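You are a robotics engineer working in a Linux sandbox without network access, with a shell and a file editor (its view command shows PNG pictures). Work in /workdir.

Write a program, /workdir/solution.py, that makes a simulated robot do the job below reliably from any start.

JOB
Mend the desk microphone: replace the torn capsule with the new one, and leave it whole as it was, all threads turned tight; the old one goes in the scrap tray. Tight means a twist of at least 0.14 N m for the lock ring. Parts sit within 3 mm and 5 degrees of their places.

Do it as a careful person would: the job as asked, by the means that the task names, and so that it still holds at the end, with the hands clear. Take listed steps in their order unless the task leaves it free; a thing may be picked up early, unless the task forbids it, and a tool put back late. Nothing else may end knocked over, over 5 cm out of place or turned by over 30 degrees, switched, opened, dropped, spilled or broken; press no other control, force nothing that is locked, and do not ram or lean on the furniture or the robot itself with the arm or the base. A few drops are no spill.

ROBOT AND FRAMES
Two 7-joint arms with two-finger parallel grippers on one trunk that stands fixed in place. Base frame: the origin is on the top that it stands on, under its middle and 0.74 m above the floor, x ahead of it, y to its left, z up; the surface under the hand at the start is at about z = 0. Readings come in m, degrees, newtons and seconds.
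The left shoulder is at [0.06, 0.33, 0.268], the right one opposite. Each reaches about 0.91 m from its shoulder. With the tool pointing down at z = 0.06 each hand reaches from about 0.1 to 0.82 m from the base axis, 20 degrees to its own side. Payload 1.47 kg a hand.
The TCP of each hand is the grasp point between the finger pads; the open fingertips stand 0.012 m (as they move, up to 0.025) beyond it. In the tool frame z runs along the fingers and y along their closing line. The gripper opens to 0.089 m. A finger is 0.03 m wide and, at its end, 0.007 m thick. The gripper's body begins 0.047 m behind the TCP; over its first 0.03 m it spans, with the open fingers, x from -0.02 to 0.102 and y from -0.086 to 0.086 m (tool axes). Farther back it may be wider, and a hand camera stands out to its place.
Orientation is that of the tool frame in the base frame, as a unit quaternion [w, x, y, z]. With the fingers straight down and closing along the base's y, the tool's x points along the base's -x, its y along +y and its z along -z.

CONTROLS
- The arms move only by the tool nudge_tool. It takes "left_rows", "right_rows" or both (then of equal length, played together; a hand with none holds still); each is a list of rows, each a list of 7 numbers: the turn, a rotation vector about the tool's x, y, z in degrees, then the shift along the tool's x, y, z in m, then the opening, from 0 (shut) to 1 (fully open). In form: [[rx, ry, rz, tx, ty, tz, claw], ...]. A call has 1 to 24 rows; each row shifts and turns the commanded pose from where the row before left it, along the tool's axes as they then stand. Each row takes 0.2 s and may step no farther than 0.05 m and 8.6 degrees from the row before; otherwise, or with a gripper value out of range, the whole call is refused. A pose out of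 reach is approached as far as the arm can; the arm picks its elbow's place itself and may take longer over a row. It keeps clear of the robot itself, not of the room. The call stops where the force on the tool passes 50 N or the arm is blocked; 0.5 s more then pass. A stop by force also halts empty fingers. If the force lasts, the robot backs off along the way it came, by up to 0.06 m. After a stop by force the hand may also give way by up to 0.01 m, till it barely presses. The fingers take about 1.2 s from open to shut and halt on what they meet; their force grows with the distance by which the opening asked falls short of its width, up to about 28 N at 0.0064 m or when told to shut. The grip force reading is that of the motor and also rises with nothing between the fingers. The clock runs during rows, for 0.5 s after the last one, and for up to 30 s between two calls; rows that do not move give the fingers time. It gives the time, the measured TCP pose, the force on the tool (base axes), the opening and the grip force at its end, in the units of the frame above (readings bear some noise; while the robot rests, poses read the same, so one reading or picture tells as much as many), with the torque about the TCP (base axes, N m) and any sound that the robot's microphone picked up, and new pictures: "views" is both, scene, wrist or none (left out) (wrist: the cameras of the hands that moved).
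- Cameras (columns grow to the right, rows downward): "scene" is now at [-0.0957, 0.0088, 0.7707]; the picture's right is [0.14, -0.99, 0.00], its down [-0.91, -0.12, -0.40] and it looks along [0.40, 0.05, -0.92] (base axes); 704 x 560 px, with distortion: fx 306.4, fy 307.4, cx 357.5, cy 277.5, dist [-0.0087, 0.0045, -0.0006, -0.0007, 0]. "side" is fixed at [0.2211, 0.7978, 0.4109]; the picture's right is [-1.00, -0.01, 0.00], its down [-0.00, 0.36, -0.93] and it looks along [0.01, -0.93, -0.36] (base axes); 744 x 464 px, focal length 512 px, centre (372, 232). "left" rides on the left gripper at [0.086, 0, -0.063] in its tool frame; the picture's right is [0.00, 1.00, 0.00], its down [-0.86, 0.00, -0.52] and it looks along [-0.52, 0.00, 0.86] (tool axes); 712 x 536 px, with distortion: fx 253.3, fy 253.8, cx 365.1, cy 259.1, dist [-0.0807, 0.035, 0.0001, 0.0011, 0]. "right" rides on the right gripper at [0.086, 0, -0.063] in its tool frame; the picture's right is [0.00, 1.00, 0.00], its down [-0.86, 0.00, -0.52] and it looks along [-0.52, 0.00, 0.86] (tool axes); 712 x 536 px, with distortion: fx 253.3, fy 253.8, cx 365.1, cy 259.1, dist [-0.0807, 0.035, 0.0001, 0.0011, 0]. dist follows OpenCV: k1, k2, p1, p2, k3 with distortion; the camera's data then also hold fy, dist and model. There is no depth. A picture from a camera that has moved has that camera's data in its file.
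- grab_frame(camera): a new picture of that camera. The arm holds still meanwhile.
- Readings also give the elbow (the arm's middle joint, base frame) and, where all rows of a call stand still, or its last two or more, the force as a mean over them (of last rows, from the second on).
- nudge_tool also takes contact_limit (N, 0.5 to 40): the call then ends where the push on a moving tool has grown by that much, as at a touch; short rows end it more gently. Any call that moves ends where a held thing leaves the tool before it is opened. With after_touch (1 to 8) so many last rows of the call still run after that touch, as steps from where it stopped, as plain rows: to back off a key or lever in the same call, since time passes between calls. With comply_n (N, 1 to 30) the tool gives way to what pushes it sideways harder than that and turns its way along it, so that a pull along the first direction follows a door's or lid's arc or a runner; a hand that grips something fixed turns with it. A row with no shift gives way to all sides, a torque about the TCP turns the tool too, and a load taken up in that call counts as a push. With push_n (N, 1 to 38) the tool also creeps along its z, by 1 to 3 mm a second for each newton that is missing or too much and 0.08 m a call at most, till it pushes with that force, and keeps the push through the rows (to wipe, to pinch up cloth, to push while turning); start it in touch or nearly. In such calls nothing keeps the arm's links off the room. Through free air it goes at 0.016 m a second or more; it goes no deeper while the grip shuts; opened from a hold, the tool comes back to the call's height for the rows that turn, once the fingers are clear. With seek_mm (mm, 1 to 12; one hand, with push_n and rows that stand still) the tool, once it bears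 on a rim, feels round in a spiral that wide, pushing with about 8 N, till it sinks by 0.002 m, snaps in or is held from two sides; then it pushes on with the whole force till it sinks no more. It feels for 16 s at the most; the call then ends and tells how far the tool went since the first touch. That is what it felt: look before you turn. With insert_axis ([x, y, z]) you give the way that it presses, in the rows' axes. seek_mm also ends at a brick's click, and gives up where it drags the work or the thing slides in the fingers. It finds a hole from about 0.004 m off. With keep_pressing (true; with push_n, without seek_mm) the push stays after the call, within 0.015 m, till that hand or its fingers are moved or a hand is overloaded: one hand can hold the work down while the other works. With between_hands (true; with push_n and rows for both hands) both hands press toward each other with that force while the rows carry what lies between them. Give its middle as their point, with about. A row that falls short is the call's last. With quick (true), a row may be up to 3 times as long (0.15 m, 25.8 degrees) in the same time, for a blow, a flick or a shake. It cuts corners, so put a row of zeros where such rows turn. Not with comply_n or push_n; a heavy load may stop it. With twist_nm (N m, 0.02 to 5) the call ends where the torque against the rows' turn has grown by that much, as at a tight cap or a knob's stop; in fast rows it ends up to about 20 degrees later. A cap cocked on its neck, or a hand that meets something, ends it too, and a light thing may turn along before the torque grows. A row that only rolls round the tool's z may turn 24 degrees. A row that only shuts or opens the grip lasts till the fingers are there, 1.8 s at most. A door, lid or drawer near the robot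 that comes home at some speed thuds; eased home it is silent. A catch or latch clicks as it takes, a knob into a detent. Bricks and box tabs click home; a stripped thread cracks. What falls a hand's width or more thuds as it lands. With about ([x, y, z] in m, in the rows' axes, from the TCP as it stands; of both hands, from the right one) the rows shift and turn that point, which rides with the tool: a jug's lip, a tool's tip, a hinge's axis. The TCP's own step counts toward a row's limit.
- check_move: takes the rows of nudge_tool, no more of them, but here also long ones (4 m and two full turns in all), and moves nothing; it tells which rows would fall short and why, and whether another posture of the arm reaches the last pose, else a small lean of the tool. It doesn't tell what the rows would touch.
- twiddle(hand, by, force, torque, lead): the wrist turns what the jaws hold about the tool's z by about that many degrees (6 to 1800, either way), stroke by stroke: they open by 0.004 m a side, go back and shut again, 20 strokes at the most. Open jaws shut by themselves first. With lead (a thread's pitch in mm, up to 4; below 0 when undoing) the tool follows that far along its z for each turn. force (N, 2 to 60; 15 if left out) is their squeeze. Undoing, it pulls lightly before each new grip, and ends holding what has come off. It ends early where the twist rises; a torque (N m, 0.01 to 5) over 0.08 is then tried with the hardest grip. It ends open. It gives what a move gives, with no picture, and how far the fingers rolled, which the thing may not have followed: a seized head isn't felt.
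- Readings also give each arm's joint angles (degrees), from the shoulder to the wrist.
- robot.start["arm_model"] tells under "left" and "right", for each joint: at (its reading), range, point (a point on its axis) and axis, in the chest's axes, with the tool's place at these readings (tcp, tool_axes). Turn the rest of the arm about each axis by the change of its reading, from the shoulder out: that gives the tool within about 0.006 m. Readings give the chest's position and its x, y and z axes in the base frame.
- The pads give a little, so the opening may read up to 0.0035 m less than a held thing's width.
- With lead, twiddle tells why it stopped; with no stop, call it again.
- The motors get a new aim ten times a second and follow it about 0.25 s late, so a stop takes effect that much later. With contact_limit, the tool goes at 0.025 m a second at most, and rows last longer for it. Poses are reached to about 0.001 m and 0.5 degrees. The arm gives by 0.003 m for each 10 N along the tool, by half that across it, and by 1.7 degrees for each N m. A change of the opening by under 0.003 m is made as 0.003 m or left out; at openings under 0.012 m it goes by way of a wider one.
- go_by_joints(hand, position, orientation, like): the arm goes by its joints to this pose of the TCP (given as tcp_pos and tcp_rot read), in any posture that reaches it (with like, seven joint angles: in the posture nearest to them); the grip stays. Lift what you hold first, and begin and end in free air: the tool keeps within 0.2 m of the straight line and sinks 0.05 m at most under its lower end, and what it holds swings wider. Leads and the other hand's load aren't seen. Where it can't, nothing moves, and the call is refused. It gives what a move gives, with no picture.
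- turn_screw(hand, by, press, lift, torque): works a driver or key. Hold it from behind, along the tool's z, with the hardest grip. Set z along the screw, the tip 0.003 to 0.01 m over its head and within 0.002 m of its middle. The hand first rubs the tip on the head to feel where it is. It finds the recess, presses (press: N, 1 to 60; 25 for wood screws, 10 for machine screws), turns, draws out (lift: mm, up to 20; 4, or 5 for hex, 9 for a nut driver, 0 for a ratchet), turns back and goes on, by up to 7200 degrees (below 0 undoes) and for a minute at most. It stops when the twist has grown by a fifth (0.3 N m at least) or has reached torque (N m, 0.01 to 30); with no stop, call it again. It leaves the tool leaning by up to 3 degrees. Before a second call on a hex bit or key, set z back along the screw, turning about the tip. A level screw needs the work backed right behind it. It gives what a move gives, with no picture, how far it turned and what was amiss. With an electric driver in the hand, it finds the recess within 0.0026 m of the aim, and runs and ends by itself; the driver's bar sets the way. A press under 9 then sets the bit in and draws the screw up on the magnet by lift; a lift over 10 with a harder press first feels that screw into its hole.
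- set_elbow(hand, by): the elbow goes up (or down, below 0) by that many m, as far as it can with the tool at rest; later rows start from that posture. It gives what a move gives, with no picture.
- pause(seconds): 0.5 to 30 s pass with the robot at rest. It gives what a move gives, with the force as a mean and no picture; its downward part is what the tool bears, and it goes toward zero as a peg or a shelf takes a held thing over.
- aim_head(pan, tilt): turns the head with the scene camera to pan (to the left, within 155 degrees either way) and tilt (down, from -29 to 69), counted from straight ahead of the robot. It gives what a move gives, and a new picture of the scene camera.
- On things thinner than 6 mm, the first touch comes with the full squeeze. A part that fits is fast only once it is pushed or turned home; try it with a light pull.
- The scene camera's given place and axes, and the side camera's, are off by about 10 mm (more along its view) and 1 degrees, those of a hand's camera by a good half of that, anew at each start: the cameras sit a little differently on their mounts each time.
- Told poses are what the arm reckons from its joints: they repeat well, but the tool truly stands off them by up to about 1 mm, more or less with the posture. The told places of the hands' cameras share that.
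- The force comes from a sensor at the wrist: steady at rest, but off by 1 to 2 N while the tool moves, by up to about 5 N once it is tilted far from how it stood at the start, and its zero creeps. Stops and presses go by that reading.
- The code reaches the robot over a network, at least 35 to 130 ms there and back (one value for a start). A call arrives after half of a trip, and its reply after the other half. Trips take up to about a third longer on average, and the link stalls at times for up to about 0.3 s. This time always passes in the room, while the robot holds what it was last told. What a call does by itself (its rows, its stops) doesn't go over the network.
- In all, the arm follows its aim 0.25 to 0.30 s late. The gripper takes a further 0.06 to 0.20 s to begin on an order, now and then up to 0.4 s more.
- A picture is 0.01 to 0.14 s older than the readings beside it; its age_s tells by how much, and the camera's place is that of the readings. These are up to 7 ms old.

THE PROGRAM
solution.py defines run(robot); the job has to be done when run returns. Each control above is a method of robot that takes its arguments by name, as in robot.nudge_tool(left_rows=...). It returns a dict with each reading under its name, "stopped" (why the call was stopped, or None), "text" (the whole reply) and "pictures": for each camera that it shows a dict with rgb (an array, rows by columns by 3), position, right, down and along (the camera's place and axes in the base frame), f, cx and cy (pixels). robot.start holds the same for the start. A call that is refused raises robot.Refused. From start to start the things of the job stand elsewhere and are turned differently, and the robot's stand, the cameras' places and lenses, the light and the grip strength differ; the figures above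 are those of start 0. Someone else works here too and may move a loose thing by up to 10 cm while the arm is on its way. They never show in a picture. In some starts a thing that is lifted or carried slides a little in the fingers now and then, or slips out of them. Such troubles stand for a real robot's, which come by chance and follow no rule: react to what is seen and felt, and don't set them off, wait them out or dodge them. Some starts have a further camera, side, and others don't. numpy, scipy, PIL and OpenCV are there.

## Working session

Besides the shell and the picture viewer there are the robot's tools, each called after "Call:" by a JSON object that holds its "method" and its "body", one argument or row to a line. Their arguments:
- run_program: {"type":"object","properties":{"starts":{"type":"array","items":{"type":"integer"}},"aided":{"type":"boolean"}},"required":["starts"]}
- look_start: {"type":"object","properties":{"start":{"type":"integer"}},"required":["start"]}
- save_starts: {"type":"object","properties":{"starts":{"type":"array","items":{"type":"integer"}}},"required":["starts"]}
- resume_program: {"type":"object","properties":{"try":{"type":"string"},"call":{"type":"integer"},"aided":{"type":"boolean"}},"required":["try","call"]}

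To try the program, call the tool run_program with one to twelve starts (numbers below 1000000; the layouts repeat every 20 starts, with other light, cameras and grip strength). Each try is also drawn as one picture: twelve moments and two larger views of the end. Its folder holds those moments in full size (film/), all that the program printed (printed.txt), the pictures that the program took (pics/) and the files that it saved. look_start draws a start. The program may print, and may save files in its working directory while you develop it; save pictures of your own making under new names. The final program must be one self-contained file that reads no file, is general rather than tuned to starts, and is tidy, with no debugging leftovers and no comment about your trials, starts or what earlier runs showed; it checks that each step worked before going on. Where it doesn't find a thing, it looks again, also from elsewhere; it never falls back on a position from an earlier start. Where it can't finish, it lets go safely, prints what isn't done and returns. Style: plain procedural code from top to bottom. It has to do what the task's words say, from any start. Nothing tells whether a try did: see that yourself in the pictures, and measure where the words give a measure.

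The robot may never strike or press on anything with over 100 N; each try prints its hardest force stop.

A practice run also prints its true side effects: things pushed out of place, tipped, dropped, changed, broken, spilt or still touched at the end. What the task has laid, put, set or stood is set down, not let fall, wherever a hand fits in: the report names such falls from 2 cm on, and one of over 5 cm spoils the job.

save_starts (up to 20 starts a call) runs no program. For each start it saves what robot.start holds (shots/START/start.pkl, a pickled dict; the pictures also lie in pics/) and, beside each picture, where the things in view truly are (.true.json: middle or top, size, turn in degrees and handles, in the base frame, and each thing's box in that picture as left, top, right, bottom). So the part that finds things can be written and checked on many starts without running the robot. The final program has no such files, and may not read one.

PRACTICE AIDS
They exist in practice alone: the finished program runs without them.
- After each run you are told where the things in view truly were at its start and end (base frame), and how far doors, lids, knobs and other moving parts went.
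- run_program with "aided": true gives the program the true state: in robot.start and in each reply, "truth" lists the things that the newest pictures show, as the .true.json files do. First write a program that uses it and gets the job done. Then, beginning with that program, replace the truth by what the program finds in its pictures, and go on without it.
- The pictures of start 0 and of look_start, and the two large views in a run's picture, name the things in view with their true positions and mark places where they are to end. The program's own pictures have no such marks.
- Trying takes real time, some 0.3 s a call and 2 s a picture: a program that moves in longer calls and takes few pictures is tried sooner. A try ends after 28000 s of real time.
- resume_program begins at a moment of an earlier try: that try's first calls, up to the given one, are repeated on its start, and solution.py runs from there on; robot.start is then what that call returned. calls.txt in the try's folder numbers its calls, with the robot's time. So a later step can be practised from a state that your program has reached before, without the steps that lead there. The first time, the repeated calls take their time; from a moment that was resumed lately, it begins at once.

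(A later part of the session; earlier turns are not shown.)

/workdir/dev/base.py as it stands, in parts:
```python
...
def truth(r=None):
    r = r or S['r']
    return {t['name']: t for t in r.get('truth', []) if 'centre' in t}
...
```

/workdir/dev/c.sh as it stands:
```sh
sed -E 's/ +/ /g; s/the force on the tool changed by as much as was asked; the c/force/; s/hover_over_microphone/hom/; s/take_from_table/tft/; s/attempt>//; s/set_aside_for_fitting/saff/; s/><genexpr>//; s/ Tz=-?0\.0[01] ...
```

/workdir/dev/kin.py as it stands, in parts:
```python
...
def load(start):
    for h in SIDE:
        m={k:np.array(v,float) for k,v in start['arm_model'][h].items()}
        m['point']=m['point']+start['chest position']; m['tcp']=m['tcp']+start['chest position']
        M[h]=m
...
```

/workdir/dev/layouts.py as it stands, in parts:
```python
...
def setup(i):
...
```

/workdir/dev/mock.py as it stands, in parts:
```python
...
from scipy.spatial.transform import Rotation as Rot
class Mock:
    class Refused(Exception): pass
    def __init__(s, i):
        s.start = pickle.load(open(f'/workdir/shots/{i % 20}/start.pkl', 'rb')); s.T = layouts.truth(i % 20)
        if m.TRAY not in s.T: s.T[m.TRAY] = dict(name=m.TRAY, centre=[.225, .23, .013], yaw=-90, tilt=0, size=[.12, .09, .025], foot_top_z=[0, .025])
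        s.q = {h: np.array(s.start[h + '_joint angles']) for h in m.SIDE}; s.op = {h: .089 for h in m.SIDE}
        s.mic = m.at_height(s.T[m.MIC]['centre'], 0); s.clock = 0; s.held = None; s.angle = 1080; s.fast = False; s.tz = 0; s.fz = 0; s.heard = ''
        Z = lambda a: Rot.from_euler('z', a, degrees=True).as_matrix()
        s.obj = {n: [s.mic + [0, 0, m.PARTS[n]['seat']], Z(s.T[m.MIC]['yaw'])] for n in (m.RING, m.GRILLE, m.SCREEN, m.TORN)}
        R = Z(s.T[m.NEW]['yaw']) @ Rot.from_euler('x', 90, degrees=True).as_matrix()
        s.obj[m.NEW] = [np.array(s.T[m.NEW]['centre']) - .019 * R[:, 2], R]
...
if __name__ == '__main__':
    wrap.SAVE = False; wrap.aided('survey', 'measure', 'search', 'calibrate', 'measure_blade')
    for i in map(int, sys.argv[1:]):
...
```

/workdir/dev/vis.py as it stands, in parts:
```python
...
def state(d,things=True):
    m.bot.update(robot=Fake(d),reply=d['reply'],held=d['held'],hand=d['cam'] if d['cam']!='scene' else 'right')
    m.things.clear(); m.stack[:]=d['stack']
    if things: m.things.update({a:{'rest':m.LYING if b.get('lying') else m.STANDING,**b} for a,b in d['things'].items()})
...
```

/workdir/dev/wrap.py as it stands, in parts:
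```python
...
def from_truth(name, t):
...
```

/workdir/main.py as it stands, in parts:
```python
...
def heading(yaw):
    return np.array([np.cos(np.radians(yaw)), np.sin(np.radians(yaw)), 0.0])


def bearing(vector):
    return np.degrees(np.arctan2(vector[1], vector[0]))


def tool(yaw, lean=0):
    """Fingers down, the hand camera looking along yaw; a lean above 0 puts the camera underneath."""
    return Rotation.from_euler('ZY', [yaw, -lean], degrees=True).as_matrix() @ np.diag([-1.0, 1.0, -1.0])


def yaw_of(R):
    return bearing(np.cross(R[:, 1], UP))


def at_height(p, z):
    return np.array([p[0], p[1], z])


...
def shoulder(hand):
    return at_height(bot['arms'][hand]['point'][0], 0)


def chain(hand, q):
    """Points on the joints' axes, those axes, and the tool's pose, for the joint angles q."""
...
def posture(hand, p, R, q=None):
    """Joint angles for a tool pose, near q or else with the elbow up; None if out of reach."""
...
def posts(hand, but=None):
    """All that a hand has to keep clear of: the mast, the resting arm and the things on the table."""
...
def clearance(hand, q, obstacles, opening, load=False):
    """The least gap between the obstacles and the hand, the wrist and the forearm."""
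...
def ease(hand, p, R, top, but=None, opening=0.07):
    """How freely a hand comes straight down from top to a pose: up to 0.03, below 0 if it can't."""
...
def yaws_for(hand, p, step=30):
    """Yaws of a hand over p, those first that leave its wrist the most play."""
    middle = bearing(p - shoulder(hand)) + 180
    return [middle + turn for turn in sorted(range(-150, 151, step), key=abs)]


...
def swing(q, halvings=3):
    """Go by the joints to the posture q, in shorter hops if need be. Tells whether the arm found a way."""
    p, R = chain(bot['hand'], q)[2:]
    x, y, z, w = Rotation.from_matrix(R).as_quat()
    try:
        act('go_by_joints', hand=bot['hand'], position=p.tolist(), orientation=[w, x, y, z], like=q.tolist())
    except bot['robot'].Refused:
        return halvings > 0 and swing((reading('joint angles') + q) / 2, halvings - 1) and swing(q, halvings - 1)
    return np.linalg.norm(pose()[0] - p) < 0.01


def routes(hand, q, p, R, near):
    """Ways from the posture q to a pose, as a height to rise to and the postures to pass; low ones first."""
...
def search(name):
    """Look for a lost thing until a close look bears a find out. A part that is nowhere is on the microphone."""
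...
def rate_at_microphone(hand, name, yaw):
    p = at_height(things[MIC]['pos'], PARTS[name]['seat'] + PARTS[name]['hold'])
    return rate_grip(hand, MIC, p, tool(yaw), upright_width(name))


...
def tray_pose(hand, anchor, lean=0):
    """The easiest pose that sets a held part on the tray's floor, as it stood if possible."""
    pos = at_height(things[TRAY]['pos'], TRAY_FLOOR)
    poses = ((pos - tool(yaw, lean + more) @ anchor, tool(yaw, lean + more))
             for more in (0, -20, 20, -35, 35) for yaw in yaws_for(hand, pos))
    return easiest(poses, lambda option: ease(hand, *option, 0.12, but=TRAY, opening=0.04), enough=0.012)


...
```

```bash
cd /workdir; python3 - <<'E'
s=open('dev/mock.py').read()
s=s.replace("        s.q = {h:","        if i >= 1000: synth(s.T, i)\n        s.q = {h:",1)
s=s.replace("class Mock:",'''def synth(T, i):
    r = np.random.default_rng(i); N = np.linalg.norm; cols = np.array([[.06, .33], [.06, -.33]])
    while True:
        mic = r.uniform([.04, -.19], [.38, .19]); new = r.uniform([.05, -.38], [.42, .25]); lf = r.uniform([.44, -.23], [.62, .26]); ly = r.uniform(-108, -72)
        ty = -90; tray = np.array([r.choice([.225, .275]), r.choice(np.arange(.13, .44, .05))])
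        if r.random() < .3: tray = r.uniform([.14, -.3], [.35, .3]); ty = r.uniform(-180, 180)
        off = lambda p: -(np.r_[p - lf, 0] @ m.heading(ly + 90)) - .077
        if N(mic) > .165 and N(new) > .11 and N(mic - new) > .115 and N(mic - tray) > .15 and N(new - tray) > .1 and N(tray) > .16 and N(cols - new, axis=1).min() > .15 and N(cols - mic, axis=1).min() > .16 and N(cols - tray, axis=1).min() > .18 and off(mic) > .13 and off(new) > .07 and off(tray) > .09: break
    for n, p, y in ((m.MIC, mic, r.uniform(-180, 180)), (m.NEW, new, r.uniform(-180, 180)), (m.TRAY, tray, ty), (m.LEAFLET, lf, ly)):
        T[n] = dict(T[n], centre=[*p.round(3), T[n]['centre'][2]], yaw=round(y))
    print('mic', mic.round(2), T[m.MIC]['yaw'], 'new', new.round(2), T[m.NEW]['yaw'], 'tray', tray.round(2), 'leaf', lf.round(2), end=' ')
class Mock:''',1)
s=s.replace("wrap.SAVE = False;","wrap.SAVE = False; wrap.LINES = 1000;")
open('dev/mock.py','w').write(s)
E
cat > dev/many.sh <<'E'
# usage: many.sh FROM TO ; synthetic mock runs, prints only those with troubles
seq $1 $2 | xargs -P 2 -n 1 sh -c 'OMP_NUM_THREADS=1 python3 /workdir/dev/mock.py $0 > /tmp/many_$0.txt 2>&1'
for i in $(seq $1 $2); do if [ $(wc -l < /tmp/many_$i.txt) -gt 2 ]; then (head -1 /tmp/many_$i.txt | cut -c1-200; echo "      $(grep -c 'Could not' /tmp/many_$i.txt) troubles; $(tail -2 /tmp/many_$i.txt | cut -c1-70 | tr '\n' ' ')"); fi; done
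E
time bash dev/many.sh 1000 1099
```

```text
real	6m18.944s
user	12m16.686s
sys	0m7.621s
```

```bash
cd /workdir; cat /tmp/many_10[0-9][0-9].txt | grep -c "is mended"; cat /tmp/many_10[0-9][0-9].txt | grep END | awk '{print $3}' | sort -n | tail -5 | tr '\n' ' '; head -2 /tmp/many_100[0-2].txt
```

```text
100
313 322 339 341 443 ==> /tmp/many_1000.txt <==
1000 mic [ 0.22 -0.11] 117 new [0.16 0.15] -112 tray [0.28 0.33] leaf [ 0.47 -0.14] The microphone is mended.
END calls 265 clock 385 cpu 6

==> /tmp/many_1001.txt <==
1001 mic [ 0.32 -0.07] 59 new [0.26 0.23] -86 tray [0.22 0.13] leaf [ 0.57 -0.14] The microphone is mended.
END calls 263 clock 387 cpu 7

==> /tmp/many_1002.txt <==
1002 mic [0.28 0.16] -55 new [ 0.14 -0.12] 23 tray [0.28 0.38] leaf [ 0.55 -0.16] The microphone is mended.
END calls 271 clock 398 cpu 7
```

Call:
{"method": "run_program", "body": {
  "starts": [180,181,182,183,184,185,186,187,188,189,190,192],
  "aided": true
}}

```text
start 180: the program ran to its end; ended at 512 s after 293 calls; force stops 0; side effects: none; picture: runs/043_start180/film.png
truly, at the start (base frame, m): microphone body middle [0.206, 0.066, 0.053], turned -37.0 degrees; mesh grille middle [0.206, 0.066, 0.119], turned -37.0 degrees; new capsule middle [0.264, -0.273, 0.007], turned -11.0 degrees; lock ring middle [0.206, 0.066, 0.085], turned -37.0 degrees; scrap tray top [0.225, 0.28, 0.003], turned -90.0 degrees; microphone leaflet middle [0.447, 0.067, 0.133], turned -82.0 degrees; scrap tray middle [0.225, 0.28, 0.013], turned -90.0 degrees
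truly, at the end (base frame, m): microphone body middle [0.206, 0.063, 0.053], turned -39.0 degrees; mesh grille middle [0.206, 0.063, 0.119], turned 106.0 degrees; new capsule middle [0.206, 0.063, 0.117], turned 143.0 degrees; lock ring middle [0.206, 0.063, 0.085], turned -3.0 degrees; torn capsule middle [0.224, 0.278, 0.023], turned -105.0 degrees; scrap tray top [0.225, 0.281, 0.003], turned -90.0 degrees
MISSEEN new capsule err -23.7 -19.7 yaw -73.0  score 0.79 truth [0.264, -0.273, 0.007] tilt 92
Could not put the grille back yet: the right arm was held up on its way.
The microphone is mended.
END calls 293 clock 512 cpu 20

start 181: the program ran to its end; ended at 483 s after 275 calls; force stops 0; side effects: none; picture: runs/043_start181/film.png
truly, at the start (base frame, m): microphone body middle [0.241, 0.013, 0.053], turned -142.0 degrees; mesh grille middle [0.241, 0.013, 0.119], turned -142.0 degrees; new capsule middle [0.179, -0.162, 0.007], turned -166.0 degrees; lock ring middle [0.241, 0.013, 0.085], turned -142.0 degrees; scrap tray top [0.225, 0.28, 0.003], turned -90.0 degrees; microphone leaflet middle [0.449, 0.048, 0.133], turned -89.0 degrees; scrap tray middle [0.225, 0.28, 0.013], turned -90.0 degrees
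truly, at the end (base frame, m): microphone body middle [0.241, 0.01, 0.053], turned -145.0 degrees; mesh grille middle [0.241, 0.01, 0.119], turned -121.0 degrees; new capsule middle [0.241, 0.01, 0.117], turned -147.0 degrees; lock ring middle [0.241, 0.01, 0.085], turned -105.0 degrees; torn capsule middle [0.227, 0.28, 0.023], turned -105.0 degrees; scrap tray top [0.225, 0.281, 0.003], turned -90.0 degrees
The microphone is mended.
END calls 275 clock 483 cpu 18

start 182: the program ran to its end; ended at 462 s after 268 calls; force stops 0; side effects: none; picture: runs/043_start182/film.png
truly, at the start (base frame, m): microphone body middle [0.182, -0.002, 0.053], turned -118.0 degrees; mesh grille middle [0.182, -0.002, 0.119], turned -118.0 degrees; new capsule middle [0.234, -0.296, 0.007], turned 43.0 degrees; lock ring middle [0.182, -0.002, 0.085], turned -118.0 degrees; scrap tray top [0.275, 0.23, 0.003], turned -90.0 degrees; microphone leaflet middle [0.55, 0.061, 0.133], turned -93.0 degrees; scrap tray middle [0.275, 0.23, 0.013], turned -90.0 degrees
truly, at the end (base frame, m): microphone body middle [0.181, -0.005, 0.053], turned -119.0 degrees; mesh grille middle [0.181, -0.004, 0.119], turned -119.0 degrees; new capsule middle [0.181, -0.005, 0.117], turned 60.0 degrees; lock ring middle [0.181, -0.005, 0.085], turned -81.0 degrees; torn capsule middle [0.276, 0.23, 0.023], turned -111.0 degrees; scrap tray top [0.275, 0.231, 0.003], turned -90.0 degrees
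MISSEEN new capsule err -3.4 3.4 yaw -88.8  score 0.73 truth [0.234, -0.296, 0.007] tilt 92
Could not put the pop screen back yet: the pop screen is not where it was.
The microphone is mended.
END calls 268 clock 462 cpu 17

start 183: the program ran to its end; ended at 497 s after 267 calls; force stops 0; side effects: none; picture: runs/043_start183/film.png
truly, at the start (base frame, m): microphone body middle [0.167, -0.06, 0.053], turned -146.0 degrees; mesh grille middle [0.167, -0.06, 0.119], turned -146.0 degrees; new capsule middle [0.195, -0.207, 0.007], turned -33.0 degrees; lock ring middle [0.167, -0.06, 0.085], turned -146.0 degrees; scrap tray top [0.225, 0.33, 0.003], turned -90.0 degrees; microphone leaflet middle [0.449, 0.037, 0.133], turned -89.0 degrees; lint free wipes box middle [0.295, -0.53, 0.03], turned -81.0 degrees; scrap tray middle [0.225, 0.33, 0.013], turned -90.0 degrees
truly, at the end (base frame, m): microphone body middle [0.164, -0.063, 0.053], turned -144.0 degrees; mesh grille middle [0.165, -0.063, 0.119], turned -140.0 degrees; new capsule middle [0.164, -0.063, 0.117], turned 35.0 degrees; lock ring middle [0.164, -0.063, 0.085], turned -110.0 degrees; torn capsule middle [0.225, 0.331, 0.023], turned -104.0 degrees; scrap tray top [0.225, 0.33, 0.003], turned -90.0 degrees
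MISSEEN torn capsule err -4.6 -6.7 yaw -8.5 on edge score 0.43 truth [0.225, 0.331, 0.023] tilt 0
The microphone is mended.
END calls 267 clock 497 cpu 18

start 184: the program ran to its end; ended at 594 s after 314 calls; force stops 0; side effects: none; picture: runs/043_start184/film.png
truly, at the start (base frame, m): microphone body middle [0.196, -0.138, 0.053], turned -103.0 degrees; mesh grille middle [0.196, -0.138, 0.119], turned -103.0 degrees; new capsule middle [0.189, 0.084, 0.007], turned -43.0 degrees; lock ring middle [0.196, -0.138, 0.085], turned -103.0 degrees; scrap tray top [0.275, 0.18, 0.003], turned -90.0 degrees; microphone leaflet middle [0.55, -0.125, 0.133], turned -107.0 degrees; lint free wipes box middle [0.345, -0.68, 0.03], turned -81.0 degrees; scrap tray middle [0.275, 0.18, 0.013], turned -90.0 degrees
truly, at the end (base frame, m): microphone body middle [0.197, -0.137, 0.053], turned -102.0 degrees; mesh grille middle [0.197, -0.138, 0.119], turned 19.0 degrees; new capsule middle [0.197, -0.137, 0.117], turned 78.0 degrees; lock ring middle [0.197, -0.137, 0.085], turned -82.0 degrees; torn capsule middle [0.277, 0.179, 0.023], turned -124.0 degrees; scrap tray top [0.277, 0.179, 0.003], turned -90.0 degrees
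MISSEEN torn capsule err -5.8 -3.2 yaw -3.6 on edge score 0.28 truth [0.277, 0.179, 0.023] tilt 0
Could not screw the lock ring tight yet: the lock ring does not go onto its seat.
The microphone is mended.
END calls 314 clock 594 cpu 20

start 185: the program ran to its end; ended at 479 s after 270 calls; force stops 0; side effects: none; picture: runs/043_start185/film.png
truly, at the start (base frame, m): microphone body middle [0.293, 0.086, 0.053], turned -120.0 degrees; mesh grille middle [0.293, 0.086, 0.119], turned -120.0 degrees; new capsule middle [0.166, -0.251, 0.007], turned -134.0 degrees; lock ring middle [0.293, 0.086, 0.085], turned -120.0 degrees; scrap tray top [0.225, 0.33, 0.003], turned -90.0 degrees; microphone leaflet middle [0.509, 0.105, 0.133], turned -90.0 degrees; scrap tray middle [0.225, 0.33, 0.013], turned -90.0 degrees
truly, at the end (base frame, m): microphone body middle [0.294, 0.082, 0.053], turned -123.0 degrees; mesh grille middle [0.295, 0.083, 0.119], turned 18.0 degrees; new capsule middle [0.294, 0.082, 0.117], turned 57.0 degrees; lock ring middle [0.294, 0.082, 0.085], turned -83.0 degrees; torn capsule middle [0.225, 0.328, 0.023], turned -104.0 degrees; scrap tray top [0.225, 0.331, 0.003], turned -90.0 degrees
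MISSEEN torn capsule err -3.6 -6.3 yaw -6.1 on edge score 0.45 truth [0.225, 0.328, 0.023] tilt 0
The microphone is mended.
END calls 270 clock 479 cpu 17

start 186: the program ran to its end; ended at 511 s after 297 calls; force stops 0; side effects: none; picture: runs/043_start186/film.png
truly, at the start (base frame, m): microphone body middle [0.16, -0.041, 0.053], turned -61.0 degrees; mesh grille middle [0.16, -0.041, 0.119], turned -61.0 degrees; new capsule middle [0.216, -0.173, 0.007], turned -156.0 degrees; lock ring middle [0.16, -0.041, 0.085], turned -61.0 degrees; scrap tray top [0.225, 0.18, 0.003], turned -90.0 degrees; microphone leaflet middle [0.488, -0.167, 0.133], turned -73.0 degrees; scrap tray middle [0.225, 0.18, 0.013], turned -90.0 degrees
truly, at the end (base frame, m): microphone body middle [0.16, -0.043, 0.053], turned -62.0 degrees; mesh grille middle [0.159, -0.043, 0.119], turned -56.0 degrees; new capsule middle [0.16, -0.043, 0.117], turned 118.0 degrees; lock ring middle [0.16, -0.043, 0.085], turned -135.0 degrees; torn capsule middle [0.226, 0.179, 0.023], turned -108.0 degrees; scrap tray top [0.225, 0.182, 0.003], turned -90.0 degrees
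Could not put the grille back yet: the mesh grille is not where it was.
Could not put the grille back yet: the mesh grille is not where it was.
The microphone is mended.
END calls 297 clock 511 cpu 20

start 187: the program ran to its end; ended at 496 s after 281 calls; force stops 0; side effects: none; picture: runs/043_start187/film.png
truly, at the start (base frame, m): microphone body middle [0.269, 0.095, 0.053], turned -75.0 degrees; mesh grille middle [0.269, 0.095, 0.119], turned -75.0 degrees; new capsule middle [0.134, -0.192, 0.007], turned -175.0 degrees; lock ring middle [0.269, 0.095, 0.085], turned -75.0 degrees; scrap tray top [0.275, 0.38, 0.003], turned -90.0 degrees; microphone leaflet middle [0.484, 0.141, 0.133], turned -90.0 degrees; scrap tray middle [0.275, 0.38, 0.013], turned -90.0 degrees
truly, at the end (base frame, m): microphone body middle [0.268, 0.092, 0.053], turned -75.0 degrees; mesh grille middle [0.268, 0.092, 0.119], turned -75.0 degrees; new capsule middle [0.268, 0.092, 0.117], turned -75.0 degrees; lock ring middle [0.268, 0.092, 0.085], turned -34.0 degrees; torn capsule middle [0.276, 0.378, 0.023], turned -107.0 degrees; scrap tray top [0.276, 0.382, 0.003], turned -90.0 degrees
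The microphone is mended.
END calls 281 clock 496 cpu 18

start 188: the program ran to its end; ended at 970 s after 565 calls; force stops 0; side effects: none; picture: runs/043_start188/film.png
truly, at the start (base frame, m): microphone body middle [0.074, 0.164, 0.053], turned -137.0 degrees; mesh grille middle [0.074, 0.164, 0.119], turned -137.0 degrees; new capsule middle [0.136, -0.003, 0.007], turned -58.0 degrees; lock ring middle [0.074, 0.164, 0.085], turned -137.0 degrees; scrap tray top [0.225, 0.43, 0.003], turned -90.0 degrees; microphone leaflet middle [0.471, 0.047, 0.133], turned -99.0 degrees; scrap tray middle [0.225, 0.43, 0.013], turned -90.0 degrees; silica gel box middle [0.295, 0.77, 0.03], turned -99.0 degrees
truly, at the end (base frame, m): microphone body middle [0.076, 0.161, 0.053], turned -139.0 degrees; mesh grille middle [0.076, 0.162, 0.119], turned -114.0 degrees; new capsule middle [0.076, 0.161, 0.117], turned 40.0 degrees; lock ring middle [0.076, 0.161, 0.085], turned -151.0 degrees; torn capsule middle [0.259, 0.24, 0.019], turned -109.0 degrees; scrap tray top [0.225, 0.43, 0.003], turned -90.0 degrees
Could not put the torn capsule in the scrap tray yet: the right arm was held up on its way.
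Could not put the torn capsule in the scrap tray yet: the right arm was held up on its way.
Not done: put the torn capsule in the scrap tray.
END calls 565 clock 970 cpu 51

start 189: the program ran to its end; ended at 475 s after 271 calls; force stops 0; side effects: none; picture: runs/043_start189/film.png
truly, at the start (base frame, m): microphone body middle [0.214, -0.026, 0.053], turned -153.0 degrees; mesh grille middle [0.214, -0.026, 0.119], turned -153.0 degrees; new capsule middle [0.263, -0.236, 0.007], turned 148.0 degrees; lock ring middle [0.214, -0.026, 0.085], turned -153.0 degrees; scrap tray top [0.275, 0.18, 0.003], turned -90.0 degrees; microphone leaflet middle [0.552, -0.218, 0.133], turned -87.0 degrees; scrap tray middle [0.275, 0.18, 0.013], turned -90.0 degrees
truly, at the end (base frame, m): microphone body middle [0.213, -0.027, 0.053], turned -152.0 degrees; mesh grille middle [0.213, -0.027, 0.119], turned -153.0 degrees; new capsule middle [0.213, -0.027, 0.117], turned -153.0 degrees; lock ring middle [0.213, -0.027, 0.085], turned -116.0 degrees; torn capsule middle [0.277, 0.179, 0.023], turned -113.0 degrees; scrap tray top [0.276, 0.181, 0.003], turned -90.0 degrees
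MISSEEN new capsule err -17.4 9.1 yaw -7.9  score 0.74 truth [0.263, -0.236, 0.007] tilt 92
The microphone is mended.
END calls 271 clock 475 cpu 19

start 190: the program ran to its end; ended at 536 s after 311 calls; force stops 0; side effects: none; picture: runs/043_start190/film.png
truly, at the start (base frame, m): microphone body middle [0.135, -0.147, 0.053], turned -137.0 degrees; mesh grille middle [0.135, -0.147, 0.119], turned -137.0 degrees; new capsule middle [0.288, -0.053, 0.007], turned -36.0 degrees; lock ring middle [0.135, -0.147, 0.085], turned -137.0 degrees; scrap tray top [0.225, 0.23, 0.003], turned -90.0 degrees; microphone leaflet middle [0.46, 0.013, 0.133], turned -81.0 degrees; lint free wipes box middle [0.295, -0.63, 0.03], turned -81.0 degrees
truly, at the end (base frame, m): microphone body middle [0.134, -0.144, 0.053], turned -139.0 degrees; mesh grille middle [0.134, -0.144, 0.119], turned -139.0 degrees; new capsule middle [0.134, -0.144, 0.117], turned -140.0 degrees; lock ring middle [0.134, -0.144, 0.085], turned -109.0 degrees; torn capsule middle [0.246, 0.241, 0.017], turned -150.0 degrees; scrap tray top [0.225, 0.23, 0.003], turned -90.0 degrees
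/workdir/main.py:630: RuntimeWarning: invalid value encountered in scalar divide
  return total, total / max(length, 0.6 * whole)
MISSEEN new capsule err -26.2 2.2 yaw 60.8  score 0.78 truth [0.288, -0.053, 0.007] tilt 92
Could not screw the lock ring tight yet: the lock ring does not go onto its seat.
The microphone is mended.
END calls 311 clock 536 cpu 21

start 192: the program ran to its end; ended at 780 s after 528 calls; force stops 0; side effects: none; picture: runs/043_start192/film.png
truly, at the start (base frame, m): microphone body middle [0.052, 0.168, 0.053], turned -72.0 degrees; mesh grille middle [0.052, 0.168, 0.119], turned -72.0 degrees; new capsule middle [0.274, 0.077, 0.007], turned -116.0 degrees; lock ring middle [0.052, 0.168, 0.085], turned -72.0 degrees; scrap tray top [0.283, 0.194, 0.003], turned 67.0 degrees; microphone leaflet middle [0.501, 0.093, 0.133], turned -94.0 degrees; scrap tray middle [0.283, 0.194, 0.013], turned 67.0 degrees; silica gel box middle [0.295, 0.77, 0.03], turned -99.0 degrees
truly, at the end (base frame, m): microphone body middle [0.053, 0.167, 0.053], turned -73.0 degrees; mesh grille middle [0.054, 0.167, 0.119], turned -62.0 degrees; new capsule middle [0.053, 0.167, 0.117], turned -70.0 degrees; lock ring middle [0.053, 0.167, 0.085], turned -58.0 degrees; torn capsule middle [0.283, 0.196, 0.023], turned 67.0 degrees; scrap tray top [0.283, 0.195, 0.003], turned 67.0 degrees
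MISSEEN new capsule err -8.6 9.9 yaw -68.8  score 0.78 truth [0.274, 0.077, 0.007] tilt 92
The microphone is mended.
END calls 528 clock 780 cpu 18
```

```bash
cd /workdir; grep -n "Could not\|REFUSED" runs/043_start188/log.txt | sed 's/go_by_joints//; s/it found no way there; nothing moved//; s/>swing//g' | bash dev/c.sh 190 | awk '/Could not/{print p; print} {p=$0}' | head -32
```

```text
192:Could not put the torn capsule in the scrap tray yet: the right arm was held up on its way.
213:214 REFUSED scrap>look_at>fly_over>travel from [76.5 45.3 -3.7 38.2 2.9 96.7 38.8] to [77.5 50. -0. 31. 0. 99. 60. ]
214:Could not put the torn capsule in the scrap tray yet: the right arm was held up on its way.
235:235 REFUSED scrap>look_at>fly_over>travel from [75.7 45.9 -2. 37. 2. 97.3 91.7] to [ 77.5 50. -0. 30.9 0. 99. 120. ]
236:Could not put the torn capsule in the scrap tray yet: the right arm was held up on its way.
236:Could not put the torn capsule in the scrap tray yet: the right arm was held up on its way.
254:Could not put the torn capsule in the scrap tray yet: the right arm was held up on its way.
254:Could not put the torn capsule in the scrap tray yet: the right arm was held up on its way.
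272:Could not put the torn capsule in the scrap tray yet: the right arm was held up on its way.
272:Could not put the torn capsule in the scrap tray yet: the right arm was held up on its way.
289:Could not put the torn capsule in the scrap tray yet: the right arm was held up on its way.
289:Could not put the torn capsule in the scrap tray yet: the right arm was held up on its way.
306:Could not put the torn capsule in the scrap tray yet: the right arm was held up on its way.
306:Could not put the torn capsule in the scrap tray yet: the right arm was held up on its way.
468:Could not put the torn capsule in the scrap tray yet: the right arm was held up on its way.
468:Could not put the torn capsule in the scrap tray yet: the right arm was held up on its way.
487:Could not put the torn capsule in the scrap tray yet: the right arm was held up on its way.
487:Could not put the torn capsule in the scrap tray yet: the right arm was held up on its way.
506:Could not put the torn capsule in the scrap tray yet: the right arm was held up on its way.
506:Could not put the torn capsule in the scrap tray yet: the right arm was held up on its way.
525:Could not put the torn capsule in the scrap tray yet: the right arm was held up on its way.
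525:Could not put the torn capsule in the scrap tray yet: the right arm was held up on its way.
545:Could not put the torn capsule in the scrap tray yet: the right arm was held up on its way.
545:Could not put the torn capsule in the scrap tray yet: the right arm was held up on its way.
564:Could not put the torn capsule in the scrap tray yet: the right arm was held up on its way.
564:Could not put the torn capsule in the scrap tray yet: the right arm was held up on its way.
583:Could not put the torn capsule in the scrap tray yet: the right arm was held up on its way.
```

```bash
cd /workdir; for n in 184 190; do echo == $n; grep -B11 "ring does not go onto" runs/043_start$n/log.txt | bash dev/c.sh 150; done; grep -h "HELD lock ring" runs/043_*/log.txt | bash dev/c.sh; grep -B4 "held up" runs/043_start180/log.txt | bash dev/c.sh 220
```

```text
== 184
243 [417] l fit>tft>close_on>jaws p=[ 0.2919 -0.2436 0.0302] y=112 op=0.0568 
244 [418] l fit>tft>move p=[ 0.2919 -0.2426 0.0797] y=112 F=[0.5, 1.6, 0.0] op=0.0568 
245 [420] l put_on>hom>travel>swing p=[ 0.2438 -0.1995 0.2085] y=109 F=[0.6, 1.0, 0.0] op=0.0568 
246 [421] l put_on>hom>travel>swing p=[ 0.1969 -0.1375 0.2142] y=106 F=[0.8, 1.3, 0.0] op=0.0564 
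 SEEN microphone body err -0.1 -0.5 yaw 0.0 score 0.31 truth [0.197, -0.138, 0.053] tilt 0
 HELD lock ring centre in tool [ 0.5 0.1 21.2] tilt 0 yaw-hand -173
248 [422] l fit>put_on>move p=[ 0.1981 -0.1399 0.2101] y=106 op=0.0564 
249 [425] l fit>put_on>move contact_limit=2 p=[ 0.1971 -0.1399 0.1649] y=106 F=[0.6, 1.0, 0.1] op=0.0564 STOP force 
250 [442] l fit>put_on>feel_way_in push_n=7 seek_mm=4 p=[ 0.1975 -0.1399 0.1594] y=106 F=[2.0, 1.8, 6.2] Tz=0.03 op=0.0559 
251 [459] l fit>put_on>feel_way_in push_n=7 seek_mm=4 p=[ 0.1972 -0.1414 0.1585] y=105 F=[1.2, 9.4, 9.3] Tz=0.04 op=0.0559 
252 [461] l fit>put_on>feel_way_in push_n=1 comply_n=1 p=[ 0.1961 -0.14 0.159 ] y=105 F=[0.9, 1.0, 0.0] op=0.0559 
Could not screw the lock ring tight yet: the lock ring does not go onto its seat.
== 190
241 [384] l fit>tft>close_on>jaws p=[ 0.2295 -0.0318 0.0293] y=115 op=0.0568 
242 [385] l fit>tft>move p=[ 0.2282 -0.0318 0.0798] y=115 op=0.0568 
243 [386] l put_on>hom>travel>swing p=[ 0.1611 -0.0027 0.2233] y=107 op=0.0568 
244 [388] l put_on>hom>travel>swing p=[ 0.1337 -0.1439 0.2146] y=99 Tz=0.02 op=0.0568 
 SEEN microphone body err -0.2 -0.7 yaw 0.0 score 0.34 truth [0.134, -0.144, 0.053] tilt 0
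 HELD lock ring centre in tool [-9.1 0.3 21.6] tilt 0 yaw-hand -207
246 [390] l fit>put_on>move p=[ 0.1336 -0.1455 0.2095] y=99 op=0.0568 
247 [392] l fit>put_on>move contact_limit=2 p=[ 0.1336 -0.1461 0.1771] y=98 op=0.0568 STOP force 
248 [411] l fit>put_on>feel_way_in push_n=7 seek_mm=4 p=[ 0.132 -0.146 0.1615] y=101 F=[6.5, -1.9, 5.6] Tz=0.02 op=0.0564 
249 [428] l fit>put_on>feel_way_in push_n=7 seek_mm=4 p=[ 0.1375 -0.1449 0.1612] y=100 F=[-4.7, 2.6, 8.4] Tz=0.02 op=0.0564 
250 [429] l fit>put_on>feel_way_in push_n=1 comply_n=1 p=[ 0.1382 -0.1438 0.162 ] y=101 op=0.0564 
Could not screw the lock ring tight yet: the lock ring does not go onto its seat.
 HELD lock ring centre in tool [ 0.3 0.5 21.2] tilt 0 yaw-hand 102
 HELD lock ring centre in tool [ 0.2 0.6 21.6] tilt 0 yaw-hand 6
 HELD lock ring centre in tool [ 1.1 -0.5 21.8] tilt 0 yaw-hand 23
 HELD lock ring centre in tool [-3.5 -0.9 22. ] tilt 0 yaw-hand -6
 HELD lock ring centre in tool [ 0.5 0.1 21.2] tilt 0 yaw-hand -173
 HELD lock ring centre in tool [-3.1 -0.1 22.5] tilt 0 yaw-hand -168
 HELD lock ring centre in tool [ 0.1 -0.8 20.9] tilt 0 yaw-hand 30
 HELD lock ring centre in tool [ 1.4 0.1 22.2] tilt 0 yaw-hand -34
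 HELD lock ring centre in tool [ 0.1 -1. 21.1] tilt 0 yaw-hand 72
 HELD lock ring centre in tool [-0.9 0.1 20.7] tilt 0 yaw-hand 18
 HELD lock ring centre in tool [-1. -0.1 21.5] tilt 0 yaw-hand -6
 HELD lock ring centre in tool [-9.1 0.3 21.6] tilt 0 yaw-hand -207
 HELD lock ring centre in tool [-0.3 0.5 21.2] tilt 0 yaw-hand -214
 HELD lock ring centre in tool [-0. 0.3 21. ] tilt 0 yaw-hand -210
 SEEN microphone body err -1.2 0.3 yaw 0.0 score 0.33 truth [0.206, 0.063, 0.053] tilt 0
 HELD mesh grille centre in tool [ 5.1 -0.2 37.5] tilt 1 yaw-hand 78
204 [332] r fit>put_on>move p=[0.2045 0.0638 0.2134] y=-110 F=[0.8, 0.6, 4.7] op=0.0432 
205 [333] r fit>put_on>move>move p=[0.2051 0.0645 0.2131] y=-110 F=[0.8, 0.8, 9.8] op=0.0432 
Could not put the grille back yet: the right arm was held up on its way.
```

```bash
cd /workdir; python3 - <<'E'
import glob,re,collections,sys,numpy as np
sys.path.insert(0,'dev'); import layouts; m=layouts.m; layouts.setup(0)
seen=set()
for f in sorted(glob.glob('runs/03[7-9]_*/log.txt')+glob.glob('runs/04*/log.txt')):
    L=open(f).read().split('\n'); h='right'
    for i,l in enumerate(L):
        g=re.match(r'\d+ \[\d+\] ([lr]) ',l)
        if g: h={'l':'left','r':'right'}[g[1]]
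        if 'REFUSED' in l and 'REFUSED' not in L[i-1] and '>swing>swing' not in l:
            q=np.array(re.search(r'to \[(.*)\]',l)[1].split(),float); p=m.chain(h,q)[2]
            k=(f[5:17],tuple(p.round(2)))
            if k in seen: continue
            seen.add(k); print(f[5:17],h[0],l.split()[3][-42:],q[[0,1,3,5,6]].round(),p.round(2),'r %.2f'%np.linalg.norm((p-m.shoulder(h))[:2]), 'HELD' if any('held up' in x for x in L[i:i+14]) else '')
E
for r in 039_start132 040_start152 042_start172 043_start192 040_start148 042_start168 043_start188; do echo $r $(grep -c "unscrew>turn_ring" runs/$r/log.txt) $(grep -c "tighten>turn_ring" runs/$r/log.txt); done; awk '$1>=233 && $1<=241' runs/043_start190/log.txt | grep '^[0-9]' | bash dev/c.sh 120; grep "SEEN lock ring" runs/043_start190/log.txt
```

```text
037_start74/ r >set_aside>put_down>travel><genexpr>>swing [ 24.  22. 113.  76.  26.] [ 0.4  -0.09  0.1 ] r 0.42 
037_start79/ r >set_aside>put_down>travel><genexpr>>swing [ 68.  38.  90.  61. -64.] [0.39 0.19 0.1 ] r 0.61 
039_start132 r or_fitting>set_aside>put_down>travel>swing [ 75.   9. 134.  53. -49.] [0.27 0.04 0.1 ] r 0.42 
039_start134 r or_fitting>set_aside>put_down>travel>swing [ 24.  21. 113.  76.  26.] [ 0.4  -0.09  0.1 ] r 0.41 
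039_start135 r or_fitting>set_aside>put_down>travel>swing [  23.  -20.  153.   61. -131.] [ 0.29 -0.15  0.14] r 0.29 
039_start141 r or_fitting>set_aside>put_down>travel>swing [ 84.  20. 117.  55. -57.] [0.23 0.15 0.1 ] r 0.51 
040_start144 l or_fitting>set_aside>put_down>travel>swing [ 60.  20. 115.  80.  -0.] [0.24 0.01 0.1 ] r 0.37 
040_start152 r or_fitting>set_aside>put_down>travel>swing [ 75.   9. 134.  53. -49.] [0.27 0.04 0.1 ] r 0.42 
040_start154 r or_fitting>set_aside>put_down>travel>swing [ 24.  22. 113.  76.  26.] [ 0.4 -0.1  0.1] r 0.41 
041_start162 l or_fitting>set_aside>put_down>travel>swing [ 57.   0. 144.  52. -48.] [0.34 0.08 0.1 ] r 0.37 
042_start168 r ttempt>scrap>look_at>fly_over>travel>swing [78. 46. 38. 96. 60.] [0.2  0.31 0.3 ] r 0.66 HELD
042_start170 l or_fitting>set_aside>put_down>travel>swing [ 58.  15. 121.  78.   0.] [0.24 0.04 0.1 ] r 0.34 
042_start174 r or_fitting>set_aside>put_down>travel>swing [ 24.  22. 113.  76.  26.] [ 0.4 -0.1  0.1] r 0.41 
043_start181 l or_fitting>set_aside>put_down>travel>swing [ 82.  -7. 160.   7. -41.] [ 0.11 -0.07  0.09] r 0.40 
043_start188 r ttempt>scrap>look_at>fly_over>travel>swing [78. 50. 31. 99. 60.] [0.2  0.31 0.3 ] r 0.66 HELD
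043_start188 r ttempt>scrap>look_at>fly_over>travel>swing [ 78.  50.  31.  99. 120.] [0.2  0.32 0.3 ] r 0.66 HELD
039_start132 16 10
040_start152 16 16
042_start172 11 10
043_start192 28 22
040_start148 10 0
042_start168 10 9
043_start188 10 9
233 [371] l fit>tft>travel>swing p=[ 0.2303 -0.0301 0.0805] y=115 op=0.0765 
235 [372] l fit>tft>move p=[ 0.2291 -0.0319 0.0466] y=115 F=[0.0, -1.0, -0.6] op=0.0765 
236 [374] l fit>tft>move contact_limit=4 p=[ 0.2301 -0.0321 0.0303] y=115 op=0.0765 
237 [375] l fit>tft>centre_ring>roll p=[ 0.2301 -0.032 0.0304] y=25 F=[0.4, -1.0, -0.7] op=0.0765 
238 [377] l fit>tft>centre_ring>jaws p=[ 0.2301 -0.0322 0.031 ] y=25 F=[0.4, -0.8, 1.6] op=0.0568 
239 [379] l fit>tft>centre_ring>jaws p=[ 0.2301 -0.0321 0.0309] y=25 op=0.0768 
240 [382] l fit>tft>centre_ring>move p=[ 0.2293 -0.0318 0.0291] y=116 op=0.0768 
241 [384] l fit>tft>close_on>jaws p=[ 0.2295 -0.0318 0.0293] y=115 op=0.0568 
    SEEN lock ring err 0.4 -1.9 yaw 0.0  score 0.27 truth [0.229, -0.03, 0.008] tilt 0
    SEEN lock ring err -0.4 -1.5 yaw 0.0  score 0.33 truth [0.259, -0.088, 0.008] tilt 0
```

```bash
cd /workdir; for r in 038_start128 042_start168; do echo $r; grep -v REFUSED runs/$r/log.txt | grep -E "scrap>(look_at|put_down)|look_at>fly_over.* op=0.0(12|22|36)" | tail -9 | bash dev/c.sh 110; done; cat > /tmp/c.py <<'E'
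import sys; sys.path.insert(0,'/workdir/dev')
from vis import *
def lay(i):
    T=layouts.truth(i); layouts.setup(i); m.things.clear()
    for n in (m.MIC,m.TRAY,m.LEAFLET): m.things[n]=wrap.from_truth(n,T[n])
for i in (8,7,14,5):
  lay(i)
  for h in m.SIDE:
    t=m.tray_pose(h,np.array([0,0,.037]))
    print(i,h,t and (t[0].round(3),round(m.yaw_of(t[1])),round(np.degrees(np.arccos(-t[1][2,2]))),round(m.ease(h,*t,.12,but=m.TRAY,opening=.04),3),m.posture(h,*t).round()))
for i in (12,8):
  lay(i); p0=m.things[m.MIC]['pos'].copy()
  for d in ([0,0],[-.003,.003],[.003,-.003],[-.003,-.003]):
    m.things[m.MIC]['pos']=p0+[*d,0]
    for h in ('right',):
        mid=m.yaws_for(h,p0)[0]; print(i,d,h,' '.join('%3.0f'%(1000*max(-.099,m.rate_at_microphone(h,m.RING,mid+a))) for a in range(-150,151,10)))
E
python3 /tmp/c.py
```

```text
038_start128
203 [297] r look_at>fly_over>travel>swing p=[0.106 0.053 0.2263] y=-177 op=0.012 
204 [299] r look_at>fly_over>travel>swing p=[0.1975 0.3116 0.215 ] y=138 op=0.012 
206 [303] r scrap>put_down>travel>swing p=[0.23 0.4157 0.0978] y=-72 Tz=0.03 op=0.012 
207 [304] r scrap>put_down>move p=[0.2291 0.4149 0.0577] y=-72 Tz=0.02 op=0.012 
208 [306] r scrap>put_down>move contact_limit=2 p=[0.229 0.4156 0.0423] y=-72 F=[-0.5, 0.1, 1.5] op=0.012 STOP
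209 [307] r scrap>put_down>move contact_limit=4 p=[0.2293 0.4152 0.0423] y=-72 op=0.012 STOP force 
210 [308] r scrap>put_down>jaws p=[0.2293 0.4152 0.0422] y=-72 op=0.036 
211 [309] r scrap>put_down>rise>move p=[0.2294 0.415 0.1029] y=-72 op=0.036 
212 [313] r look_at>fly_over>travel>swing p=[0.2002 0.3101 0.2147] y=138 op=0.036 
042_start168
228 [340] r look_at>fly_over>travel>swing p=[0.2076 0.0471 0.1494] y=-91 Tz=0.02 op=0.012 
229 [342] r look_at>fly_over>travel>swing p=[0.2004 0.3112 0.2151] y=-162 F=[-1.0, 0.0, 0.4] op=0.012 
231 [345] r scrap>put_down>travel>swing p=[0.2288 0.4166 0.0978] y=-72 Tz=-0.03 op=0.012 
232 [347] r scrap>put_down>move p=[0.2287 0.4168 0.0592] y=-72 Tz=-0.02 op=0.012 
233 [348] r scrap>put_down>move contact_limit=2 p=[0.2285 0.4176 0.0433] y=-72 F=[-0.9, -0.1, 1.2] Tz=-0.03 op
234 [350] r scrap>put_down>move contact_limit=4 p=[0.2283 0.4172 0.0433] y=-72 F=[-1.1, -0.4, 1.6] Tz=-0.03 op
235 [352] r scrap>put_down>jaws p=[0.2285 0.4163 0.0423] y=-72 Tz=-0.02 op=0.0221 
236 [353] r scrap>put_down>rise>move p=[0.2284 0.4156 0.1024] y=-72 Tz=-0.02 op=0.0221 
237 [356] r look_at>fly_over>travel>swing p=[0.1986 0.3114 0.2162] y=-162 op=0.0221 
8 right (array([0.229, 0.418, 0.038]), -72, 20, np.float64(0.027), array([ 75.,  64.,   0.,  56.,  15.,  45., -42.]))
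8 left (array([0.236, 0.437, 0.038]), -149, 20, np.float64(0.027), array([-31., -11.,  -0., 164.,   0.,  47.,   0.]))
7 right (array([0.271, 0.368, 0.038]), -107, 20, 0.03, array([73., 52., -0., 79., -0., 29.,  0.]))
7 left (array([0.279, 0.392, 0.038]), 73, 20, np.float64(0.02), array([ -26.,  -12.,   -0.,  166.,   22.,   42., -151.]))
14 right (array([0.222, 0.368, 0.038]), -103, 20, np.float64(0.014), array([77., 49.,  0., 84.,  0., 27., -0.]))
14 left (array([0.23 , 0.401, 0.033]), 77, 35, np.float64(0.015), array([ -42.,   -5.,   -0.,  163.,   23.,   55., -165.]))
5 right (array([0.225, 0.33 , 0.04 ]), -104, 0, np.float64(0.014), array([76., 55.,  0., 66., -0., 60.,  0.]))
5 left (array([0.236, 0.348, 0.033]), 60, 35, np.float64(0.014), array([ -26.,   -6.,   -0.,  164.,   23.,   55., -165.]))
12 [0, 0] right  30  28  20  12   6   2   2   1  -1   0   4   7  -5 -14 -19 -20 -19 -22 -21 -14  -4   8   6   2   2   1  -1   0   4  11  20
12 [-0.003, 0.003] right  27  25  16   8   2  -1  -1  -3  -5  -4   1   3  -9 -17 -22 -22 -23 -26 -24 -17  -7   5   2  -1  -1  -3  -5  -4   1   8  17
12 [0.003, -0.003] right  30  30  23  15   9   5   5   5   3   4   8  10  -1 -10 -16 -17 -15 -18 -17 -11  -1  10   9   5   5   5   3   4   8  14  23
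12 [-0.003, -0.003] right  30  30  22  14   8   5   5   2   1   2   7   8  -3 -11 -16 -16 -18 -21 -18 -11  -1  11   8   5   5   2   1   2   7  14  23
8 [0, 0] right  30  30  30  24  16  10   7   6   9  12  14  18  11  -1  -9 -15 -15 -11  -9  -7  -1   9  16  10   7   6   9  12  14  18  24
8 [-0.003, 0.003] right  30  30  29  20  12   6   3   3   6   8  10  14   7  -5 -13 -18 -18 -14 -13 -11  -5   5  12   6   3   3   6   8  10  14  21
8 [0.003, -0.003] right  30  30  30  28  20  14  10   9  12  16  18  22  15   3  -6 -11 -12  -9  -5  -3   3  12  20  14  10   9  12  16  18  22  28
8 [-0.003, -0.003] right  30  30  30  26  18  12   9   9  12  14  15  20  12   1  -7 -12 -12  -8  -8  -5   1  11  18  12   9   9  12  14  15  20  27
```

```bash
cd /workdir; awk '$1>=181 && $1<=191' runs/043_start188/log.txt | grep '^[0-9]' | bash dev/c.sh 200 | sed 's/it found no way there; nothing moved//' | head -9; cat > /tmp/c.py <<'E'
import sys; sys.path.insert(0,'/workdir/dev')
from vis import *
D=data.load('runs/043_start188')
d=[d for d in D if 'scrap' in d['where']][0]; print(d['call'],d['where']); state(d); print({k:v['pos'].round(3) for k,v in m.things.items()})
s=pickle.load(open('shots/8/start.pkl','rb')); print(m.bot['arms']['right']['point'][[0,3,5]])
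m.things.pop(m.TORN,None); m.bot['held']=dict(name=m.TORN,anchor=np.array([0,0,.037]),width=.012,lean=0)
h='right'; pos=m.things[m.TRAY]['pos']; outward=m.heading(m.bearing(pos-m.shoulder(h)))
for aside in (0,-.06,-.12,-.18):
    print(aside,[round(1000*max(-.099,m.ease(h,m.at_height(pos+aside*outward,m.HOVER),m.tool(y),m.HOVER))) for y in m.yaws_for(h,pos)])
p=m.at_height(pos-.12*outward,m.HOVER); R=m.tool(-162); q=m.posture(h,m.at_height(m.things[m.MIC]['pos'],m.HOVER),m.tool(-137))
ob=m.posts(h)+[(0,0,2,-1,0)]
for z,st in m.routes(h,q,p,R,None):
    print(z,len(st),round(1000*min(m.clearance(h,a+(b-a)*t,ob,.012,m.bot['held']) for a,b in zip(st,st[1:]) for t in np.linspace(0,1,13)),1),end=' | ')
E
python3 /tmp/c.py
```

```text
181 [279] r hom>travel>rise>move p=[0.0739 0.1627 0.2146] y=179 op=0.0483 
182 [281] r hom>hover_over_microphone>travel>swing p=[0.0737 0.1627 0.2146] y=-139 Tz=0.02 op=0.0483 
184 [282] r reach_for>hom>hover_over_microphone>move p=[0.0742 0.1622 0.1759] y=-139 Tz=0.02 op=0.0483 
186 [284] r remove>take_off>reach_for>move p=[0.0744 0.1628 0.1743] y=-139 Tz=0.02 op=0.0483 
187 [286] r remove>take_off>reach_for>move contact_limit=4 p=[0.0741 0.1622 0.1349] y=-139 Tz=0.02 op=0.0483 
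188 [288] r take_off>close_on_microphone>close_on>jaws p=[0.0731 0.1631 0.135 ] y=-138 F=[-0.7, 3.1, -0.4] Tz=0.43 op=0.0129 
189 [292] r remove>take_off>pull_capsule contact_limit=21 p=[0.0741 0.1614 0.1551] y=-139 op=0.0119 heard: pop 
190 [295] r remove>take_off>move contact_limit=10 p=[0.0744 0.1622 0.2146] y=-139 op=0.0119 
191 [299] r look_at>fly_over>travel>swing p=[0.1102 0.0589 0.2285] y=-46 Tz=0.02 op=0.0119 
193 ['attempt', 'scrap', 'look_at', 'measure', 'take_view']
{'microphone leaflet': array([0.385, 0.063, 0.   ]), 'microphone body': array([0.074, 0.162, 0.   ]), 'scrap tray': array([0.231, 0.436, 0.   ]), 'new capsule': array([0.201, 0.03 , 0.   ]), 'lock ring': array([0.2 , 0.12, 0.  ]), 'mesh grille': array([0.26, 0.21, 0.  ]), 'pop screen': array([0.11, 0.03, 0.  ])}
[[ 0.0601 -0.33    0.2679]
 [ 0.0483 -0.3681  0.5629]
 [ 0.3206 -0.1479  0.5889]]
0 [-99, -99, -99, -99, -99, -99, -99, -99, -99, -99, -99]
-0.06 [-99, -99, -99, -99, -99, -99, -99, -99, -99, -99, -99]
-0.12 [-11, 4, -5, 4, -6, 4, -35, 4, -25, -5, 4]
-0.18 [-5, -5, 6, 14, -28, 17, -27, 17, 6, 14, -5]
0 2 -39.0 | 0 3 -44.0 | 0 3 -12.2 | 0 3 -16.3 | 0 3 -3.8 | 0 3 -67.7 | 0 3 3.7 | 0.14 2 -39.0 | 0.14 3 -44.0 | 0.14 3 -12.2 | 0.14 3 -16.3 | 0.14 3 -3.8 | 0.14 3 -67.7 | 0.14 3 3.7 | 0.215 2 -39.0 | 0.215 3 -44.0 | 0.215 3 -12.2 | 0.215 3 -16.3 | 0.215 3 -3.8 | 0.215 3 -67.7 | 0.215 3 3.7 | 
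```

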